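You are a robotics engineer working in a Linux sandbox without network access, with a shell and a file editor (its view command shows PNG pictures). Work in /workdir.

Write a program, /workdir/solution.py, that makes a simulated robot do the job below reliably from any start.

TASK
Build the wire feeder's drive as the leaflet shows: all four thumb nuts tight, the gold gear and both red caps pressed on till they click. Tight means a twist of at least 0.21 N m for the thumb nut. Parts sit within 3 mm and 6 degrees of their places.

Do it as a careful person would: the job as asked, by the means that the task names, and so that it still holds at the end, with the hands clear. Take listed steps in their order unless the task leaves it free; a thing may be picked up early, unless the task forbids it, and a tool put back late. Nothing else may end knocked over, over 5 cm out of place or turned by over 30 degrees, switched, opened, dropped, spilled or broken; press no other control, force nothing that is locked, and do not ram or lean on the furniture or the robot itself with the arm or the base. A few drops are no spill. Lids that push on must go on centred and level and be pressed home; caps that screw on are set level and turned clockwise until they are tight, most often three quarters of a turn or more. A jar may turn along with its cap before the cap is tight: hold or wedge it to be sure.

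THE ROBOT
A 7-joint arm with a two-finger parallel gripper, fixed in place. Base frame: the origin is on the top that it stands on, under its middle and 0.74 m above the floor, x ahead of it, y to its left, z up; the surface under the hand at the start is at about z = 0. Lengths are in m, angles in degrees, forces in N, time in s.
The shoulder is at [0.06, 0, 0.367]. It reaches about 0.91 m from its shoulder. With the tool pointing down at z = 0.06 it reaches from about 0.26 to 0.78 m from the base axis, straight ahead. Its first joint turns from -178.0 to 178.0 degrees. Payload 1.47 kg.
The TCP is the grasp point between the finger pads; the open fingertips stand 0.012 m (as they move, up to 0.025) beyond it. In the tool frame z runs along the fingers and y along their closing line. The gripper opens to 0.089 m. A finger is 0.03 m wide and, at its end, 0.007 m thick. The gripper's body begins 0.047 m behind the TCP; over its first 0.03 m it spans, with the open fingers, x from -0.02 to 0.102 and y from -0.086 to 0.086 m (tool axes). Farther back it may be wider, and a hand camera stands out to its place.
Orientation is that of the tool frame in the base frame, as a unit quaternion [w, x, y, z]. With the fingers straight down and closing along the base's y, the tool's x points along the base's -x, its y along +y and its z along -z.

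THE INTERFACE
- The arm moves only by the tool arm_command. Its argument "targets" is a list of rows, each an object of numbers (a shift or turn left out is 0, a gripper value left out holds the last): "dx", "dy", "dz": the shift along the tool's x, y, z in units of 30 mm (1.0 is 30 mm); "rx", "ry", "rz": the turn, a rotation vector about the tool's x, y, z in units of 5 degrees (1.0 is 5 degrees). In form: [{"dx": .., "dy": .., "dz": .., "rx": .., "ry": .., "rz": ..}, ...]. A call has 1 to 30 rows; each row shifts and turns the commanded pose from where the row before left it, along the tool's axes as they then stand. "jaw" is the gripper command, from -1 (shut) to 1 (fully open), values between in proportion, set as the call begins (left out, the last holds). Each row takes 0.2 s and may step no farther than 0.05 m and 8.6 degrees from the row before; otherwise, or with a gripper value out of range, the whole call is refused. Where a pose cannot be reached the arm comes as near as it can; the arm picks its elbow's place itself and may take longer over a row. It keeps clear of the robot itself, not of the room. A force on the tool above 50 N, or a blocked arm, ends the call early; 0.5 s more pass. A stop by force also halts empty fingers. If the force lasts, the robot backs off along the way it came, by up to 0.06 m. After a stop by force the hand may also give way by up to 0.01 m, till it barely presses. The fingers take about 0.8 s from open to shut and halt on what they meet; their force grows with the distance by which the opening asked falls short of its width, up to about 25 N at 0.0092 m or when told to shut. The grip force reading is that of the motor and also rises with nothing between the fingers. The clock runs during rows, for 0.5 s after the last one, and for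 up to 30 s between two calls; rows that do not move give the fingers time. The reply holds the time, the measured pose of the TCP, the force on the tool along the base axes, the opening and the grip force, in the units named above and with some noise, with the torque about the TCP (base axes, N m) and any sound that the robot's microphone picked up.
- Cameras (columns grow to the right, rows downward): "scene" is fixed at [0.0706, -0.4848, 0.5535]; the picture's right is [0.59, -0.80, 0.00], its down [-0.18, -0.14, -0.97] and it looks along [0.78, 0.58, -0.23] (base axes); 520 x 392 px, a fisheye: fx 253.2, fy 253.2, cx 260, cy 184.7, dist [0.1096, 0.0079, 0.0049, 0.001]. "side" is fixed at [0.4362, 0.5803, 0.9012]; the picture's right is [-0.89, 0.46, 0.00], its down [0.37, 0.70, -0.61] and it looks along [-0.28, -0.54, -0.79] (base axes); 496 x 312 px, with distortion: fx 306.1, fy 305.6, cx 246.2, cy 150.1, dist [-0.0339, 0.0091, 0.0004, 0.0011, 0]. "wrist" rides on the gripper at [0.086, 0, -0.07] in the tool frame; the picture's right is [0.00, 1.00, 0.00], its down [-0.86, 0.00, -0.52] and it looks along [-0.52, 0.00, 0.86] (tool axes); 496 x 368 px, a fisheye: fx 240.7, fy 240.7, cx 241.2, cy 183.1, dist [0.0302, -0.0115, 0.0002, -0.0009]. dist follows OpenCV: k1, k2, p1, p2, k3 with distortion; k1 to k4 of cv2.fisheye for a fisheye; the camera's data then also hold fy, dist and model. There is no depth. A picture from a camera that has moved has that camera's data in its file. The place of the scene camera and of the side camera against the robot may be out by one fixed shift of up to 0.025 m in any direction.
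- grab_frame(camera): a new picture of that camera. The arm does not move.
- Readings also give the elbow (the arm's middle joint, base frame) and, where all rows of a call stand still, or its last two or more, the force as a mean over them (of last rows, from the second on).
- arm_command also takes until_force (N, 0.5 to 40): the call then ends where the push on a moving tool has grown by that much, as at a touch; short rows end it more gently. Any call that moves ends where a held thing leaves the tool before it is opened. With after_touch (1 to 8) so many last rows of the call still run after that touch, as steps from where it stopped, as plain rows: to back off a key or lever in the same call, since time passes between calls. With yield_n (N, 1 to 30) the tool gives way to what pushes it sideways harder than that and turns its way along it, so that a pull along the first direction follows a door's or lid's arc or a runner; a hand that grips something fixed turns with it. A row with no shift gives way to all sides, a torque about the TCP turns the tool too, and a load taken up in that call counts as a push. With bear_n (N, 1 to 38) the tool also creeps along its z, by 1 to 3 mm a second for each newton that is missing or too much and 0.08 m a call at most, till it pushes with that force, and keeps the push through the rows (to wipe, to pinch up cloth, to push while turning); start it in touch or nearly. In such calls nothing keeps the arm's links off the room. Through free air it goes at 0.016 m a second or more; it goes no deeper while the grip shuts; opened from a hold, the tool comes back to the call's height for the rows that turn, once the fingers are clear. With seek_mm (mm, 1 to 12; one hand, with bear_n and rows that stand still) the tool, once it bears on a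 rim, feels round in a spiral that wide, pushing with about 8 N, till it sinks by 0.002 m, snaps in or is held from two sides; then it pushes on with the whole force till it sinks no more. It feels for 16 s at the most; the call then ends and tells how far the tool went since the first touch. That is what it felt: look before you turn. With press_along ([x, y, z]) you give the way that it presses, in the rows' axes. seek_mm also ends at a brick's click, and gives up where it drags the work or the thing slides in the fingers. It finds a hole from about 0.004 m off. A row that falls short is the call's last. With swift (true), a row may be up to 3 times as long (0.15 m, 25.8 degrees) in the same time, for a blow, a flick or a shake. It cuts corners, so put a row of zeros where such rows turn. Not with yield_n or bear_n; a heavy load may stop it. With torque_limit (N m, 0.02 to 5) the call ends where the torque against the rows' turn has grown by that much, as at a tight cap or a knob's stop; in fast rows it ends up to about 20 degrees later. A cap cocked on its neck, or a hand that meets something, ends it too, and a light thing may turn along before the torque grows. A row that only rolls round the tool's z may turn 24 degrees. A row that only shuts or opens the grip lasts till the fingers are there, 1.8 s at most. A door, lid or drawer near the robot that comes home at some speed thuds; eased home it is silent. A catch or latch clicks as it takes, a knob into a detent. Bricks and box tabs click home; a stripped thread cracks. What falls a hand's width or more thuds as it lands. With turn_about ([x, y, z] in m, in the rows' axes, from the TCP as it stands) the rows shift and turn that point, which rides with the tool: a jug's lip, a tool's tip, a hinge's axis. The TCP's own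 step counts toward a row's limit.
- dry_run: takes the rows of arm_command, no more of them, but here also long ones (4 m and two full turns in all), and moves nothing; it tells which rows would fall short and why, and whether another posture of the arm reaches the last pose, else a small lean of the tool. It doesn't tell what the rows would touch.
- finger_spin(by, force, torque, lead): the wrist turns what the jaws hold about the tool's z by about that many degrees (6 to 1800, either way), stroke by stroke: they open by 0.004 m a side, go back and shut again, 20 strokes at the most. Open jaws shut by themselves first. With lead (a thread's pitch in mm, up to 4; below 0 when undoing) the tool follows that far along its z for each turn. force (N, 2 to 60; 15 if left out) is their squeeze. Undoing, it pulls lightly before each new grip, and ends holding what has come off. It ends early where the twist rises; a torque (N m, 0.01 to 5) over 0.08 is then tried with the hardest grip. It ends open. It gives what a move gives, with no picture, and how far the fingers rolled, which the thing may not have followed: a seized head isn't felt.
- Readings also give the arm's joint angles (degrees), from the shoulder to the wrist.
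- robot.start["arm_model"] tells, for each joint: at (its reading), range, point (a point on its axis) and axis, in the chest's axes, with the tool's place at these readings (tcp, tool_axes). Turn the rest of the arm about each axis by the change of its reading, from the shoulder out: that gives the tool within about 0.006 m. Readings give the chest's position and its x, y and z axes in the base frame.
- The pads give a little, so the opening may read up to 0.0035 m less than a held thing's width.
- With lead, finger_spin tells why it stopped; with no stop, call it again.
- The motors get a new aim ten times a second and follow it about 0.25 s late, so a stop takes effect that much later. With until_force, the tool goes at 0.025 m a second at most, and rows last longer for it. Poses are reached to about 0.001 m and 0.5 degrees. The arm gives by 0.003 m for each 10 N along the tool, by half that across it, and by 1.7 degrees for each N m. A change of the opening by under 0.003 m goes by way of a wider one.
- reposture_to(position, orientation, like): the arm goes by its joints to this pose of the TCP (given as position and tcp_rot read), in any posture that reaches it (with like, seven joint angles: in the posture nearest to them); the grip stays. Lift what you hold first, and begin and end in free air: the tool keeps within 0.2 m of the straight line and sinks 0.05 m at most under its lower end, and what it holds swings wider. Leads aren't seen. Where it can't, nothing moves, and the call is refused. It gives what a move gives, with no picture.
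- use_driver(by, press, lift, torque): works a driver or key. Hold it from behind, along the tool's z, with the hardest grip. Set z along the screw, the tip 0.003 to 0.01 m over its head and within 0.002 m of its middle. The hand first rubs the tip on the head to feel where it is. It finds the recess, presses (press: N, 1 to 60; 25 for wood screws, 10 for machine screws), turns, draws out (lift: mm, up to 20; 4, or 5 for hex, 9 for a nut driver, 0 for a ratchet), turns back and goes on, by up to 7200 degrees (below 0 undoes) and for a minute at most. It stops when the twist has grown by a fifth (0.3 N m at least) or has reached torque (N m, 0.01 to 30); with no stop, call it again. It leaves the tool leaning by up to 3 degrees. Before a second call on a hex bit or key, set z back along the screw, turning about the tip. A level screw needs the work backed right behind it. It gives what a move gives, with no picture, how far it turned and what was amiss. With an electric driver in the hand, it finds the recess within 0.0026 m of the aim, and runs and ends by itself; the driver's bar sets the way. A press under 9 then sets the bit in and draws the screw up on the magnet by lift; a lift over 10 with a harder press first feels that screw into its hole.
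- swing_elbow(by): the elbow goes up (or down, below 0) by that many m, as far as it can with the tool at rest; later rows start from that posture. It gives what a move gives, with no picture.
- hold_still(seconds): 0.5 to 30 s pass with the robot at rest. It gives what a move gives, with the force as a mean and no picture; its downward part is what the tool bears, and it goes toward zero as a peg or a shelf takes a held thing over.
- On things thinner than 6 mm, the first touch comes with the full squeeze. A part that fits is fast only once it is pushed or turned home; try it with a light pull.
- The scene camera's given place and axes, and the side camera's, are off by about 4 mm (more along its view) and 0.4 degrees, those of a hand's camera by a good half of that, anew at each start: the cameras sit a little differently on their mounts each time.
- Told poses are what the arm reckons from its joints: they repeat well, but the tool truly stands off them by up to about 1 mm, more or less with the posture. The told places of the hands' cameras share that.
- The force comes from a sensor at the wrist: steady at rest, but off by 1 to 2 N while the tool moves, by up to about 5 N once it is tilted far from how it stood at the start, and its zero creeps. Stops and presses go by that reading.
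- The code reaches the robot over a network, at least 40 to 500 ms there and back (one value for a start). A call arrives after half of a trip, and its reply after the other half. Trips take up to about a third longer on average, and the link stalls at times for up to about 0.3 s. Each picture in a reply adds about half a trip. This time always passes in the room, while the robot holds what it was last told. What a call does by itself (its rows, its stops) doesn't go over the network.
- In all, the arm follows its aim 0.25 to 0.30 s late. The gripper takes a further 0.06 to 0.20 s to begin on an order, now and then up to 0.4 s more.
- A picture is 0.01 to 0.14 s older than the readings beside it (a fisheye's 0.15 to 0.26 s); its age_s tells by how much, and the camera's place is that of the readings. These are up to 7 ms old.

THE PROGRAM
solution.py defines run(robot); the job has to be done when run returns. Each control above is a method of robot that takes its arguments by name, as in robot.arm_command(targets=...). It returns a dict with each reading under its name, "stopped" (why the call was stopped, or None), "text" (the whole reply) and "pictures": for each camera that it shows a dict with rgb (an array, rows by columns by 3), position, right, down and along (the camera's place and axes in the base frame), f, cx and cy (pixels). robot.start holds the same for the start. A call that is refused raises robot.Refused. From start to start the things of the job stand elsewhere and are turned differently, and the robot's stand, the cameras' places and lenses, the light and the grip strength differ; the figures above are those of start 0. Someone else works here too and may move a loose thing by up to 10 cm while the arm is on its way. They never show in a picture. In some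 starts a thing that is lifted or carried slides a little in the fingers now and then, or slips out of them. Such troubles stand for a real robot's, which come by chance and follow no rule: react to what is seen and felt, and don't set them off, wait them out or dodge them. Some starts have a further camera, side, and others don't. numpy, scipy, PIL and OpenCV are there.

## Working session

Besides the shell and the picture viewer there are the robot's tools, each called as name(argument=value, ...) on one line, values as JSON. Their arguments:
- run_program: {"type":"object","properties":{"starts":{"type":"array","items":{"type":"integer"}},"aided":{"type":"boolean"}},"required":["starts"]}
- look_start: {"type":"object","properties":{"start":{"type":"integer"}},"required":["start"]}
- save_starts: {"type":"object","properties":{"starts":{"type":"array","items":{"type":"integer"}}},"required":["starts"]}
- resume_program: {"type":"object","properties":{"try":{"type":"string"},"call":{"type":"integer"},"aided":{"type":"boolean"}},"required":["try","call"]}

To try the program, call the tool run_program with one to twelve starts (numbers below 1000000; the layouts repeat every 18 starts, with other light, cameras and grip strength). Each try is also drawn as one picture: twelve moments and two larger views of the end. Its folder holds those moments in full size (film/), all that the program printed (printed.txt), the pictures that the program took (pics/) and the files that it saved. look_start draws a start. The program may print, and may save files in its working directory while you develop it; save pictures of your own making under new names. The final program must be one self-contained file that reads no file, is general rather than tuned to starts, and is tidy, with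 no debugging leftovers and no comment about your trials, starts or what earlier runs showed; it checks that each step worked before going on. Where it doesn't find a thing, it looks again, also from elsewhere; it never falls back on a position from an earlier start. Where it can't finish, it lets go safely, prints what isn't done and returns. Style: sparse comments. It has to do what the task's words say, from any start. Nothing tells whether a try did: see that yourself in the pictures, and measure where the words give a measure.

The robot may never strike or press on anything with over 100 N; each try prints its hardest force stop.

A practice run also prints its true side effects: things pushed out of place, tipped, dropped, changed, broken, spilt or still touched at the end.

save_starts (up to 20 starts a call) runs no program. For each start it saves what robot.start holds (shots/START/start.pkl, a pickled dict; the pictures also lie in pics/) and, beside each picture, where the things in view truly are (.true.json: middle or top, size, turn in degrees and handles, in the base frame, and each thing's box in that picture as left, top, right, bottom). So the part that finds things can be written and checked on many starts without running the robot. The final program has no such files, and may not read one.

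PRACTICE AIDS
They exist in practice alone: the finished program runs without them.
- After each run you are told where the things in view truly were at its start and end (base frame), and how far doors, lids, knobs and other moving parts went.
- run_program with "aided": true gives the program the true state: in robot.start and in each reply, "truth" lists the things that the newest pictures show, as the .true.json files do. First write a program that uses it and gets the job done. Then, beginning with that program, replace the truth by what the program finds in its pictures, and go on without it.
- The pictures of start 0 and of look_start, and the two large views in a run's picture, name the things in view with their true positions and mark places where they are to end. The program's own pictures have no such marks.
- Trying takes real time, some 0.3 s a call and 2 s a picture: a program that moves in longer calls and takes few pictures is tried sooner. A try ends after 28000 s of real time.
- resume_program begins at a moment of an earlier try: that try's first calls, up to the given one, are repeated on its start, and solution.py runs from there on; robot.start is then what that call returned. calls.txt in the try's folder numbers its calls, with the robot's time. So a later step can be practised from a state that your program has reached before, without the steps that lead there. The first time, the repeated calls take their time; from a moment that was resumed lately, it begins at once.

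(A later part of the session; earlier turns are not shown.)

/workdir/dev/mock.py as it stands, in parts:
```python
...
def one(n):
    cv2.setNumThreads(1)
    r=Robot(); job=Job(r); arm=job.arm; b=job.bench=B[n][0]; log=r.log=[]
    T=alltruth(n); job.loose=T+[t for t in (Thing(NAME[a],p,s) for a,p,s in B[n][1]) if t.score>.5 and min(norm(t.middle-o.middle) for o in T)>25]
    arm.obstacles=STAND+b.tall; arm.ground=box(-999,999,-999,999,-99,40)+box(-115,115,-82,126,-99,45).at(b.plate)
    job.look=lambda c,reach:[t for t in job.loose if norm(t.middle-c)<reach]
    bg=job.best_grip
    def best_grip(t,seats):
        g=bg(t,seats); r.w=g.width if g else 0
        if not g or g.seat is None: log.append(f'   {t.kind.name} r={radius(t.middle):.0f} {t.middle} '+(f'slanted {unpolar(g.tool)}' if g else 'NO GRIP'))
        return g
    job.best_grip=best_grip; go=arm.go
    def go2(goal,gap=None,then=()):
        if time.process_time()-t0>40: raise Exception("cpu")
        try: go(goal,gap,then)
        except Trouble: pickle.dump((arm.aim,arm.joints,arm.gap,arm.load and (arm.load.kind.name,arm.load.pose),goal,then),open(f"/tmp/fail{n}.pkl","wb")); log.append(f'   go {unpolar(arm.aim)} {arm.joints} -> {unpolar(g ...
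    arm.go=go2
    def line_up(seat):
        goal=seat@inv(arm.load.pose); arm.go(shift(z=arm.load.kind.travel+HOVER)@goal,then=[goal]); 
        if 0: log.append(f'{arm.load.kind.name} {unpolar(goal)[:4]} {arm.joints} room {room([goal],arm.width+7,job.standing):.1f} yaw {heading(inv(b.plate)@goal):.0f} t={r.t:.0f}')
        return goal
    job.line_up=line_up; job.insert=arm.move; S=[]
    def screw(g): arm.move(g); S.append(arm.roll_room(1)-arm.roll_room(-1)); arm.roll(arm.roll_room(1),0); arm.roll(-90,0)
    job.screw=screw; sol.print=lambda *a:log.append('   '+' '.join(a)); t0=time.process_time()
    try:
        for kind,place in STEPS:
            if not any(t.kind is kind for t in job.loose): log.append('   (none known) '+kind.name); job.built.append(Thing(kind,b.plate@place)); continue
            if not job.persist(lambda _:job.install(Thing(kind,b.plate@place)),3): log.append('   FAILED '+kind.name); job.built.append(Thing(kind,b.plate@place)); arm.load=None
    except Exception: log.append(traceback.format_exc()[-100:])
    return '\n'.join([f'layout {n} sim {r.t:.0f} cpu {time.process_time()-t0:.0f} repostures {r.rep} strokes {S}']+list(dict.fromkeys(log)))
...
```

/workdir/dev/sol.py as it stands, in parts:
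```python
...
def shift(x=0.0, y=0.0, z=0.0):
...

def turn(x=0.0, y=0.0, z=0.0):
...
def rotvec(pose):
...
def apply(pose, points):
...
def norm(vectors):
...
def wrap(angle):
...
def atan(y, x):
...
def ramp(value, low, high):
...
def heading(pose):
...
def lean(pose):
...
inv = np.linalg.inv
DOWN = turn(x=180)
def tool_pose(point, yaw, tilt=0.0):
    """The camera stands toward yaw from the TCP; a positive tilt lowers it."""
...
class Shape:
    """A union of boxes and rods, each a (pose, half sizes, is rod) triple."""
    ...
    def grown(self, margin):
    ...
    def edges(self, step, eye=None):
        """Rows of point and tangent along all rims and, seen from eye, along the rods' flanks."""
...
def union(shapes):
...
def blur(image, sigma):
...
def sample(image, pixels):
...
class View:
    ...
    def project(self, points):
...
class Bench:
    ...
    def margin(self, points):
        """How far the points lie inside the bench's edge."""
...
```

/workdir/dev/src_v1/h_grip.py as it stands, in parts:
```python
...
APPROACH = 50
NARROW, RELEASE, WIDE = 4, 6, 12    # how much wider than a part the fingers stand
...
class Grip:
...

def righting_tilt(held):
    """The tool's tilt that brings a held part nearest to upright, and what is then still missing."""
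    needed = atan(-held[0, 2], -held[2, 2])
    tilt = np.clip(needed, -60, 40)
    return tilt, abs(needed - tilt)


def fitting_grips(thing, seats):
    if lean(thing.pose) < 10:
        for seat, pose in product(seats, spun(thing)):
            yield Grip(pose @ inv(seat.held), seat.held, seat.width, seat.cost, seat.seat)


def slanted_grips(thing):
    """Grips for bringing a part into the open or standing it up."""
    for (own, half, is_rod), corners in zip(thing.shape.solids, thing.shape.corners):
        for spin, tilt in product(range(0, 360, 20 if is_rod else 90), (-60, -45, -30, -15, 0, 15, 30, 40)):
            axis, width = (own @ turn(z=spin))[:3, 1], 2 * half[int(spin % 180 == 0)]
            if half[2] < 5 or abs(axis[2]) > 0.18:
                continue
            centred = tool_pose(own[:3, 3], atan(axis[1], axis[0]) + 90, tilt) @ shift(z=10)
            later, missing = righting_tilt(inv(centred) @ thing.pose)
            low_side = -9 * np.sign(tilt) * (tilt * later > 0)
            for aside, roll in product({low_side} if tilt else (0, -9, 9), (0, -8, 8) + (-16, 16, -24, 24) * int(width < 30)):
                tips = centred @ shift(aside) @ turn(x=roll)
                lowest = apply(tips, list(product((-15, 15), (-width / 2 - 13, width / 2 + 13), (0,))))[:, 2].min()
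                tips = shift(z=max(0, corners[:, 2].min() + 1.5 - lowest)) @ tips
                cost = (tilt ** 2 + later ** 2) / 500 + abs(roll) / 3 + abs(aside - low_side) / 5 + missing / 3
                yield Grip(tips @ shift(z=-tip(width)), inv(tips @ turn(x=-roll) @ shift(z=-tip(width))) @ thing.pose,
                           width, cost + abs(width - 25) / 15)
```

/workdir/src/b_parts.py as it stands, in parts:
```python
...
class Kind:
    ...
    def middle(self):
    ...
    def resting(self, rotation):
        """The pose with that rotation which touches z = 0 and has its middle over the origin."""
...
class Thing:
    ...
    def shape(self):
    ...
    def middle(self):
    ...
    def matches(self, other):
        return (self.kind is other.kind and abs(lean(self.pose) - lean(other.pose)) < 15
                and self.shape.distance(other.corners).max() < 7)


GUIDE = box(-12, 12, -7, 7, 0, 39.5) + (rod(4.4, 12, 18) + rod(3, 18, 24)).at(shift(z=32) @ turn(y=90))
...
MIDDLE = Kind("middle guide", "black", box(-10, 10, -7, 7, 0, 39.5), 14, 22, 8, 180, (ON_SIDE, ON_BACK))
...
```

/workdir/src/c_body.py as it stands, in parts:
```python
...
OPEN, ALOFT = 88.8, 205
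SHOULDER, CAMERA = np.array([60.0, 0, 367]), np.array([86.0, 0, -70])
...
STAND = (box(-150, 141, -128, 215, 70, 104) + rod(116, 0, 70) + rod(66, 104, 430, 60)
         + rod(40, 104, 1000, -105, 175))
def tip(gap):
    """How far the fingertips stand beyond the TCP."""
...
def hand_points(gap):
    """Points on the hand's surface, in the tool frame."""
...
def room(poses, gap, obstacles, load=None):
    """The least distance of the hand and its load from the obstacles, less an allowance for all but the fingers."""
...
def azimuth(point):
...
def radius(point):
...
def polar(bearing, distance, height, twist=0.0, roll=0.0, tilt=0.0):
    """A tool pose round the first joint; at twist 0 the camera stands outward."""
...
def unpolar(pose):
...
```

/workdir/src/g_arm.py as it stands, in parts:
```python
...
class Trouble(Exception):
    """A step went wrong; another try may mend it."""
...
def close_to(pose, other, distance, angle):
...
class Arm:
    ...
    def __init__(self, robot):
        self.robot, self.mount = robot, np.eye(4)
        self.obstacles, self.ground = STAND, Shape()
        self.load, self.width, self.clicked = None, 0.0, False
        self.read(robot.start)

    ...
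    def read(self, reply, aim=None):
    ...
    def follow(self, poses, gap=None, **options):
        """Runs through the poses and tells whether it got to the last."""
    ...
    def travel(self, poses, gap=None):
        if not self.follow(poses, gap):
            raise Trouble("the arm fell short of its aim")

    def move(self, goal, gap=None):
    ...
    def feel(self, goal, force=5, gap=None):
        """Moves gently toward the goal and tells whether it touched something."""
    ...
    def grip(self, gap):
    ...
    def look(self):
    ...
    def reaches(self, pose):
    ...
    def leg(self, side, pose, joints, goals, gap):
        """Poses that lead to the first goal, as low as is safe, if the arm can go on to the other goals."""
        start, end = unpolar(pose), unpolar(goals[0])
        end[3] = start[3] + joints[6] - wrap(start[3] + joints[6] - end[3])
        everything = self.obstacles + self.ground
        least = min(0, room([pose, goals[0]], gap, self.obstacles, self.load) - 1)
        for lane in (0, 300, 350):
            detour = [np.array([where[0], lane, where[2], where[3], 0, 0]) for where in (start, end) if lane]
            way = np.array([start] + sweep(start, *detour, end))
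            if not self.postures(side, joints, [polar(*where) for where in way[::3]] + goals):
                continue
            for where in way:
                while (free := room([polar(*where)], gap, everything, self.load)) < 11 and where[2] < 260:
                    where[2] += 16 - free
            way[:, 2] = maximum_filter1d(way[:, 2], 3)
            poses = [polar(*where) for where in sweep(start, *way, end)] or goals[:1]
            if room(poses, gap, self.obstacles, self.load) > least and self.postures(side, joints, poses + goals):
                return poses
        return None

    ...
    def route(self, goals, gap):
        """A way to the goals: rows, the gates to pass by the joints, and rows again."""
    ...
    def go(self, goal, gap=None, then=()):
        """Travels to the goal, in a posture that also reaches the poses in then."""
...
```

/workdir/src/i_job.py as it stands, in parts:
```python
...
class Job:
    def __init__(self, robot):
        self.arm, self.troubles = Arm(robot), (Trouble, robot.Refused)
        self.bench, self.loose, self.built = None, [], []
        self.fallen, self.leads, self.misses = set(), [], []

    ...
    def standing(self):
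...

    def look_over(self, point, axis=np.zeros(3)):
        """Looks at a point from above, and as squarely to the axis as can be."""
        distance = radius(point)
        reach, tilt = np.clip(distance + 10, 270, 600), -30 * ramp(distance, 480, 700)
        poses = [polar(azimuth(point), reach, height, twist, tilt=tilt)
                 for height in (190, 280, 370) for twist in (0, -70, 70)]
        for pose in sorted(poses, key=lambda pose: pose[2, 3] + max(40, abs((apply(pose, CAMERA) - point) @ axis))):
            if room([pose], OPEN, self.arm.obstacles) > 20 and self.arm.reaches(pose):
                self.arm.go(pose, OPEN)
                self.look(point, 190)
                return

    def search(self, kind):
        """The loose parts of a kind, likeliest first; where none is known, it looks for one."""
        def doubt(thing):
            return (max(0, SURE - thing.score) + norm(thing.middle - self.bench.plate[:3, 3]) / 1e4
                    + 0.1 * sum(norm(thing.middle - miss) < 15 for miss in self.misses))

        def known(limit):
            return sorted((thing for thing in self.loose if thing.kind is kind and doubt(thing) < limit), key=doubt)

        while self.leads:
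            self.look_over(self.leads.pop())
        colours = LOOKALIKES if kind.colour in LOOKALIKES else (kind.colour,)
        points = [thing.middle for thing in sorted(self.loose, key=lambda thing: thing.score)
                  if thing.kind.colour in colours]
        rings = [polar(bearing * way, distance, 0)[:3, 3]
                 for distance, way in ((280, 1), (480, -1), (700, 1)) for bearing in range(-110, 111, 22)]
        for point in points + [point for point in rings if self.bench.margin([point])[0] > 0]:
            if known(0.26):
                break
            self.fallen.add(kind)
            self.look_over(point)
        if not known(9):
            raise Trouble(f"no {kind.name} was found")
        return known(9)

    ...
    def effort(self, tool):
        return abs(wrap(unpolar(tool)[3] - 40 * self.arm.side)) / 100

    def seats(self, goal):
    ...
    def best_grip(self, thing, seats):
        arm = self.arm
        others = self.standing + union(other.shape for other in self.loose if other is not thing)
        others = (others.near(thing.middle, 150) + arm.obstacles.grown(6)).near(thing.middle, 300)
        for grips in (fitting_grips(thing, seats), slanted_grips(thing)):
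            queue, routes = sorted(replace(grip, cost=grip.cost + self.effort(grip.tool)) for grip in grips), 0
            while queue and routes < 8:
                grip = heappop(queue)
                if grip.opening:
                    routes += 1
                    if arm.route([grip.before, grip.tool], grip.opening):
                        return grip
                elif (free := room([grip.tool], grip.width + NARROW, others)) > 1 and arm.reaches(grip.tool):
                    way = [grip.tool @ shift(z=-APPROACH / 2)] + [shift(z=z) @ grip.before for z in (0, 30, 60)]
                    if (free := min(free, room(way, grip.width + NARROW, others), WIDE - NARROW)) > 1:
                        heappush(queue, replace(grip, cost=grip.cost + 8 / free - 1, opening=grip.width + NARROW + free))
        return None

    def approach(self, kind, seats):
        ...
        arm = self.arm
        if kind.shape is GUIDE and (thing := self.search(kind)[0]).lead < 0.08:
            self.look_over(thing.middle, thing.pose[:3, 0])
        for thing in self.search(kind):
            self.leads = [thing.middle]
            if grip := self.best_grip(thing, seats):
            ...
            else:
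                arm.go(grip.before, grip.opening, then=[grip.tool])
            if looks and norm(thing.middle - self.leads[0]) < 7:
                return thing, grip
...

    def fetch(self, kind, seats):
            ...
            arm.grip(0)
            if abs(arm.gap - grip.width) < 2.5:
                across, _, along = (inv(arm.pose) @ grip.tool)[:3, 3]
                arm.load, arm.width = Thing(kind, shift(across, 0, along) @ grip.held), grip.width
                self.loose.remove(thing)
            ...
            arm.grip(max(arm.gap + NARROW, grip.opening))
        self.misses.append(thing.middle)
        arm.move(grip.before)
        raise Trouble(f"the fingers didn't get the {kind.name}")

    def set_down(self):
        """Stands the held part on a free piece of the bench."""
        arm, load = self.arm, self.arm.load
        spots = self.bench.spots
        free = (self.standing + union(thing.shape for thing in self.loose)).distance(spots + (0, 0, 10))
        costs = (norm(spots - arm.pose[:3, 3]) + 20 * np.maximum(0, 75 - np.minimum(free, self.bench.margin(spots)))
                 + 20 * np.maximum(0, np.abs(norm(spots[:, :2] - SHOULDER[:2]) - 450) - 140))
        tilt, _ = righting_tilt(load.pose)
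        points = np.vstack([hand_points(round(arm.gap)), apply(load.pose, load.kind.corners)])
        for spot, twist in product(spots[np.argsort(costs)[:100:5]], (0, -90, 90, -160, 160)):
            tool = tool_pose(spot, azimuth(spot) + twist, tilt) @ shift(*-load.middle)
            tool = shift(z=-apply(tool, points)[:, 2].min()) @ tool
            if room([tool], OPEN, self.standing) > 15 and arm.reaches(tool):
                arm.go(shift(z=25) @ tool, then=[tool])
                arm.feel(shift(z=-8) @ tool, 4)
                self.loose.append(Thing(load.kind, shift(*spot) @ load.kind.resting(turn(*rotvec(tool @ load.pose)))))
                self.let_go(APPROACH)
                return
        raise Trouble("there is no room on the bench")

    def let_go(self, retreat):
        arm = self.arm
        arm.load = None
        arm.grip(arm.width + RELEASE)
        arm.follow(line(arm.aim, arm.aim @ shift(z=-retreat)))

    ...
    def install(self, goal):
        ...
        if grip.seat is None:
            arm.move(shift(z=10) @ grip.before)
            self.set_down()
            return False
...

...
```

```bash
cd /workdir && cp -r src dev/src_v2 && python3 - <<'EOF'
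p='src/h_grip.py'; s=open(p).read()
a=s.index('def righting_tilt'); b=s.index('def fitting_grips'); c=s.index('def slanted_grips')
s=s[:a]+s[b:c]+'''def landing(kind, held):
    """What it costs to set a held part down, upright or else on its side, and the tool's tilt for that."""
    tilts = np.arange(-62, 41, 2)
    x, y, z = -np.outer(held[0, :3], np.sin(np.radians(tilts))) - np.outer(held[2, :3], np.cos(np.radians(tilts)))
    off_upright = atan(np.hypot(x, y), z)
    off_side = atan(np.hypot(x, z), np.abs(y)) if kind.period else off_upright - 90
    costs = np.minimum((3 * off_upright / kind.width) ** 2, 24 + (3 * off_side / kind.width) ** 2) + tilts ** 2 / 500
    return costs.min(), tilts[costs.argmin()]


def pinches(thing):
    """The level lines along which a part can be pinched: their frame, the width, points of touch, what sticks out."""
    for solid in thing.shape.solids:
        own, half, is_rod = solid
        rest = Shape(other for other in thing.shape.solids if other is not solid).edges(2)[:, :3]
        for way in [turn(z=angle) for angle in range(0, 360, 18 if is_rod else 90)] + [turn(x=90), turn(x=-90)]:
            x, y, z = (own @ way)[:3, 1]
            size = np.abs(half @ way[:3, :3])
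            if is_rod:
                size = half * (0, 1, 1) if way[2, 2] > 0.5 else size * (0.7, 1, 0.7)
            if half.min() > 5 and abs(z) < 0.15:
                face = size * np.array(list(product(np.linspace(-1, 1, 13), [0], np.linspace(-1, 1, 13))))
                yield tool_pose(own[:3, 3], atan(y, x) + 90), 2 * size[1], apply(own @ way, face), rest


def regrips(thing):
    """Grips for bringing a part into the open or standing it up."""
    corners = thing.corners

    def grounded(tips, width):
        lowest = apply(tips, list(product((-15, 15), (-width / 2 - 13, width / 2 + 13), [0])))[:, 2].min()
        return tips @ shift(z=max(0, corners[:, 2].min() + 1.5 - lowest) / tips[2, 2])

    for (level, width, face, rest), tilt in product(pinches(thing), (-60, -50, -30, -15, 0, 15, 30, 40)):
        centred, options = level @ turn(y=-tilt) @ shift(z=10), []
        cost, later = landing(thing.kind, inv(centred) @ thing.pose)
        up = tool_pose((0, 0, 0), 0, later)[2, :3]
        for aside in range(-20, 21, 4):
            local = inv(grounded(centred @ shift(aside), width))
            touch, snag = apply(local, face), apply(local, rest)
            touch = touch[(np.abs(touch[:, 0]) < 12.5) & (touch[:, 2] < -1.5)]
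            snag = (np.abs(snag[:, 0]) < 17) & (np.abs(snag[:, 1]) > width / 2 + 0.5) & (snag[:, 2] < 1.5)
            if len(touch) and (span := norm(np.ptp(touch, axis=0))) > 4 and not snag.any():
                drop = max(0, (apply(local, corners) @ up).min() + 15 * abs(up[0]))
                options.append((40 / span + drop / 3 + (touch[:, 0].mean() / 7) ** 2, aside))
        rolls = (0, -8, 8) + (-16, 16, -24, 24) * int(width < 30)
        for (flaw, aside), roll in product(sorted(options)[:1 if tilt else 5], rolls):
            tips = grounded(centred @ shift(aside) @ turn(x=roll), width)
            yield Grip(tips @ shift(z=-tip(width)), inv(tips @ turn(x=-roll) @ shift(z=-tip(width))) @ thing.pose,
                       width, cost + flaw + tilt ** 2 / 500 + abs(roll) / 3 + abs(width - 25) / 15)
'''
open(p,'w').write(s)

p='src/b_parts.py'; s=open(p).read()
s=s.replace("abs(lean(self.pose) - lean(other.pose)) < 15","self.pose[:3, 2] @ other.pose[:3, 2] > 0.95")
open(p,'w').write(s)

p='src/f_find.py'; s=open(p).read()
s+='''

def hole_height(views, pose):
    """How far over its foot the middle guide shows its wire hole, a faint warm dot."""
    side = np.sign(apply(inv(pose), views[0].eye)[0])
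    y, z = np.meshgrid(np.arange(-5, 5.1, 0.25), np.arange(3, 36.6, 0.25))
    points = apply(pose, np.dstack([np.full(y.shape, 10 * side), y, z]))
    face = sum(sample(np.float32(view.rgb @ (1, 0, -0.5)), view.project(points)) for view in views)
    dots = (blur(face, 3) - blur(face, 7)) * (np.abs(y) < 1.3) * (np.abs(np.abs(z - z.mean()) - 10) < 2.5)
    return z.flat[dots.argmax()]
'''
open(p,'w').write(s)

p='src/g_arm.py'; s=open(p).read()
s=s.replace('''        self.obstacles, self.ground = STAND, Shape()
''','''        self.obstacles, self.ground, self.dead_ends = STAND, Shape(), []
''')
s=s.replace('''        if not self.follow(poses, gap):
            raise''','''        if not self.follow(poses, gap):
            self.dead_ends.append((self.side, poses[-1]))
            raise''')
s=s.replace('''        start, end = unpolar(pose), unpolar(goals[0])
''','''        if any(side == other and close_to(goals[0], end, 20, 15) for other, end in self.dead_ends):
            return None
        start, end = unpolar(pose), unpolar(goals[0])
''')
open(p,'w').write(s)

p='src/i_job.py'; s=open(p).read()
s=s.replace("self.fallen, self.leads, self.misses = set(), [], []","self.fallen, self.leads, self.misses, self.fumbles = set(), [], [], []")
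a=s.index('    def look_over'); b=s.index('    def search')
s=s[:a]+'''    def look_from(self, poses, point):
        """Looks at a point from the first of the poses that the hand can get to."""
        for pose in poses:
            if room([pose], OPEN, self.arm.obstacles + self.arm.ground) > 12 and self.arm.reaches(pose):
                if self.arm.route([pose], OPEN):
                    self.arm.go(pose, OPEN)
                    return self.look(point, 190)
        return []

    def look_over(self, point, axis=np.zeros(3)):
        """Looks at a point from above, and as squarely to the axis as can be."""
        distance = radius(point)
        reach, tilt = np.clip(distance + 10, 270, 600), -30 * ramp(distance, 480, 700)
        poses = [polar(azimuth(point), reach, height, twist, tilt=tilt)
                 for height in (190, 280, 370) for twist in (0, -70, 70)]
        poses.sort(key=lambda pose: pose[2, 3] + max(40, abs((apply(pose, CAMERA) - point) @ axis)))
        return self.look_from(poses, point)

    def tell_top(self, guide):
        """Makes out which end of the toppled middle guide is its top."""
        point = guide.middle
        self.look_from([tool_pose(point + (0, 0, height), heading(guide.pose) + yaw, 15) @ shift(25)
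                        for height in (75, 120) for yaw in (0, 180, 35, -35, 145, -145)], point)
        views = [self.arm.look() for _ in range(8)]
        for thing in self.loose:
            if thing.kind is MIDDLE and norm(thing.middle - point) < 20:
                thing.lead = 0.1
                if hole_height(views, thing.pose) < MIDDLE.middle[2]:
                    thing.pose = thing.pose @ shift(*2 * MIDDLE.middle) @ DOWN

'''+s[b:]
s=s.replace('''        for grips in (fitting_grips(thing, seats), slanted_grips(thing)):''','''        for grips in (fitting_grips(thing, seats), regrips(thing)):''')
s=s.replace('''        return abs(wrap(unpolar(tool)[3] - 40 * self.arm.side)) / 100
''','''        return (abs(wrap(unpolar(tool)[3] - 40 * self.arm.side)) / 100
                + 6 * sum(close_to(tool, fumble, 12, 12) for fumble in self.fumbles))
''')
s=s.replace('''        if kind.shape is GUIDE and (thing := self.search(kind)[0]).lead < 0.08:
            self.look_over(thing.middle, thing.pose[:3, 0])
''','''        thing = self.search(kind)[0]
        if kind.shape is GUIDE and thing.lead < 0.08:
            self.look_over(thing.middle, thing.pose[:3, 0])
        if kind is MIDDLE and lean(thing.pose) > 10:
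            self.tell_top(thing)
''')
s=s.replace('''            if looks and norm(thing.middle - self.leads[0]) < 7:''','''            if looks and norm(thing.middle - self.leads[0]) < 7 or apply(grip.before, CAMERA)[2] < 110:''')
s=s.replace('''            if abs(arm.gap - grip.width) < 2.5:
                across, _, along = (inv(arm.pose) @ grip.tool)[:3, 3]
                arm.load, arm.width = Thing(kind, shift(across, 0, along) @ grip.held), grip.width''','''            if abs(arm.gap - grip.width) < (5 if grip.seat is None else 2.5):
                across, _, along = (inv(arm.pose) @ grip.tool)[:3, 3]
                arm.load, arm.width = Thing(kind, shift(across, 0, along) @ grip.held), grip.width''')
s=s.replace('''        self.misses.append(thing.middle)
        arm.move(grip.before)
''','''        self.misses.append(thing.middle)
        self.fumbles.append(grip.tool)
        arm.move(arm.pose @ shift(z=-APPROACH))
''')
a=s.index('    def set_down'); b=s.index('    def let_go')
s=s[:a]+'''    def set_down(self):
        """Stands the held part on a free piece of the bench, or lays it there with its top toward the robot."""
        arm, load, spots = self.arm, self.arm.load, self.bench.spots
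        others = self.standing.grown(8) + union(thing.shape for thing in self.loose)
        free = np.minimum(others.distance(spots + (0, 0, 10)), self.bench.margin(spots) - 50)
        costs = (norm(spots - arm.pose[:3, 3]) + 20 * np.maximum(0, 75 - free)
                 + 20 * np.maximum(0, np.abs(norm(spots[:, :2] - SHOULDER[:2]) - 480) - 110))
        _, tilt = landing(load.kind, load.pose)
        points = np.vstack([hand_points(round(arm.gap)), load.corners])
        twists = sorted(range(-150, 181, 30),
                        key=lambda twist: abs(twist) + 200 * (tool_pose((0, 0, 0), twist, tilt) @ load.pose)[0, 2])
        for spot, twist in product(spots[np.argsort(costs)[:200:5]], twists):
            tool = tool_pose(spot, azimuth(spot) + twist, tilt) @ shift(*-load.middle)
            tool = shift(z=-apply(tool, points)[:, 2].min()) @ tool
            way = [shift(z=25) @ tool, tool, tool @ shift(z=-APPROACH)]
            if room(way, arm.width + RELEASE, others) > 8 and arm.reaches(tool) and arm.route(way, arm.gap):
                arm.go(way[0], then=way[1:])
                arm.feel(shift(z=-8) @ tool, 4)
                self.fallen.add(load.kind)
                self.leads.append(spot)
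                self.let_go(APPROACH)
                return
        raise Trouble("there is no room on the bench")

'''+s[b:]
s=s.replace('''            arm.move(shift(z=10) @ grip.before)
            self.set_down()''','''            arm.move(shift(z=10) @ grip.before)
            self.set_down()''')
open(p,'w').write(s)

p='dev/mock.py'; s=open(p).read()
s=s.replace('''    job.line_up=line_up;''','''    lg=job.let_go
    def let_go(d):
        if arm.pose[2,3]<70 and job.leads:
            P=arm.pose@arm.load.pose; k=arm.load.kind; job.loose.append(Thing(k,shift(*apply(P,k.middle)[:2])@k.resting(turn(*rotvec(P))),1,.1))
        lg(d)
    job.let_go=let_go
    job.line_up=line_up;''')
open(p,'w').write(s)
EOF
./build.sh; OPENBLAS_NUM_THREADS=1 timeout 300 python3 dev/mock.py | cut -c1-160
```

```text
layout 0 sim 478 cpu 5 repostures 41 strokes [220, 220, 330, 360]
   pressure arm r=215 [173. 183.  19.] slanted [ 55. 235.  32. -18.  12.  12.]
layout 1 sim 465 cpu 4 repostures 42 strokes [360, 330, 360, 320]
layout 2 sim 403 cpu 4 repostures 28 strokes [370, 350, 360, 330]
layout 3 sim 471 cpu 5 repostures 43 strokes [250, 180, 340, 220]
   middle guide r=343 [394.  78.  20.] NO GRIP
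   pressure arm r=213 [  -5. -203.   19.] slanted [-110.  226.   26.  -36.   -0.    0.]
layout 4 sim 497 cpu 5 repostures 51 strokes [250, 230, 290, 340]
layout 5 sim 422 cpu 12 repostures 24 strokes [370, 360, 380, 350]
   pressure arm r=757 [403. 675.  19.] slanted [ 64. 742.  32. -64. -10. -14.]
   thumb nut r=798 [315. 756.   8.] slanted [ 71. 791.  30.  -3.  -2. -30.]
   pressure roll r=754 [201. 741.   6.] slanted [ 79. 757.  29.   4.   1. -15.]
layout 6 sim 377 cpu 7 repostures 13 strokes [360, 370, 360, 360]
   drive gear r=733 [575. 521.  12.] slanted [ 45. 735.  28.  -8.  -2. -15.]
   pressure arm r=165 [208. -74.  19.] slanted [-23. 178.  26.  39.  -0.  -0.]
   pressure arm r=790 [732. 415.  19.] slanted [ 31. 782.  24.  34.  17. -25.]
   pressure arm r=790 [732. 415.  19.] slanted [ 33. 767.  35. -56.  -4. -21.]
layout 7 sim 530 cpu 5 repostures 59 strokes [350, 220, 340]
   pressure arm r=361 [397. 130.  19.] slanted [ 21. 361.  19.   5.  -0.  -0.]
   (none known) thumb nut
layout 8 sim 444 cpu 4 repostures 36 strokes [310, 230, 240, 260]
   pressure arm r=200 [ 160. -173.   19.] slanted [-63. 218.  34.  12.  23.   5.]
layout 9 sim 427 cpu 4 repostures 37 strokes [270, 230, 330, 330]
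layout 10 sim 442 cpu 6 repostures 33 strokes [320, 290, 300, 340]
   pressure arm r=167 [ 128. -152.   19.] slanted [-71. 194.  36. -61.   2.  28.]
   pressure roll r=146 [173.  93.   6.] slanted [ 40. 145.  29. -41.  10.  11.]
layout 11 sim 430 cpu 5 repostures 31 strokes [300, 340, 350, 330]
   grooved roll r=177 [ 195. -115.    6.] slanted [-41. 175.  29.  12.  -3.  15.]
layout 12 sim 343 cpu 3 repostures 16 strokes [350, 340, 380, 360]
   inlet guide r=750 [ 81. 750.  20.] slanted [ 88. 752.  34. -16.  -4. -14.]
layout 13 sim 444 cpu 5 repostures 33 strokes [280, 300, 360, 330]
   red cap r=387 [441. -69.   8.] slanted [-10. 393.  29.  71.   3.   8.]
layout 14 sim 404 cpu 4 repostures 29 strokes [220, 180, 210, 180]
   pressure roll r=192 [188. 143.   6.] slanted [ 49. 190.  29. -49.  11.  10.]
layout 15 sim 388 cpu 7 repostures 13 strokes [360, 300, 370, 380]
   middle guide r=164 [184. 107.  20.] slanted [ 38. 167.  34.  -1.  16.  15.]
   pressure arm r=238 [161. 215.  19.] slanted [ 57. 241.  36.  65.  24.  15.]
   pressure arm r=774 [714. 414.  19.] slanted [ 32. 765.  32. -76.   4. -16.]
   thumb nut r=722 [757. 189.   8.] slanted [ 15. 721.  29.   3.   1. -15.]
layout 16 sim 473 cpu 4 repostures 45 strokes [290, 320, 350, 320]
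layout 17 sim 492 cpu 6 repostures 46 strokes [360, 230, 240, 340]
   grooved roll r=273 [127. 265.   6.] slanted [ 76. 271.  29.  16.  -4.  14.]
   grooved roll r=273 [127. 265.   6.] slanted [ 76. 271.  29.  -2.   0.  15.]
   pressure roll r=346 [362. 168.   6.] slanted [  30.  351.   30. -103.    2.    8.]
```

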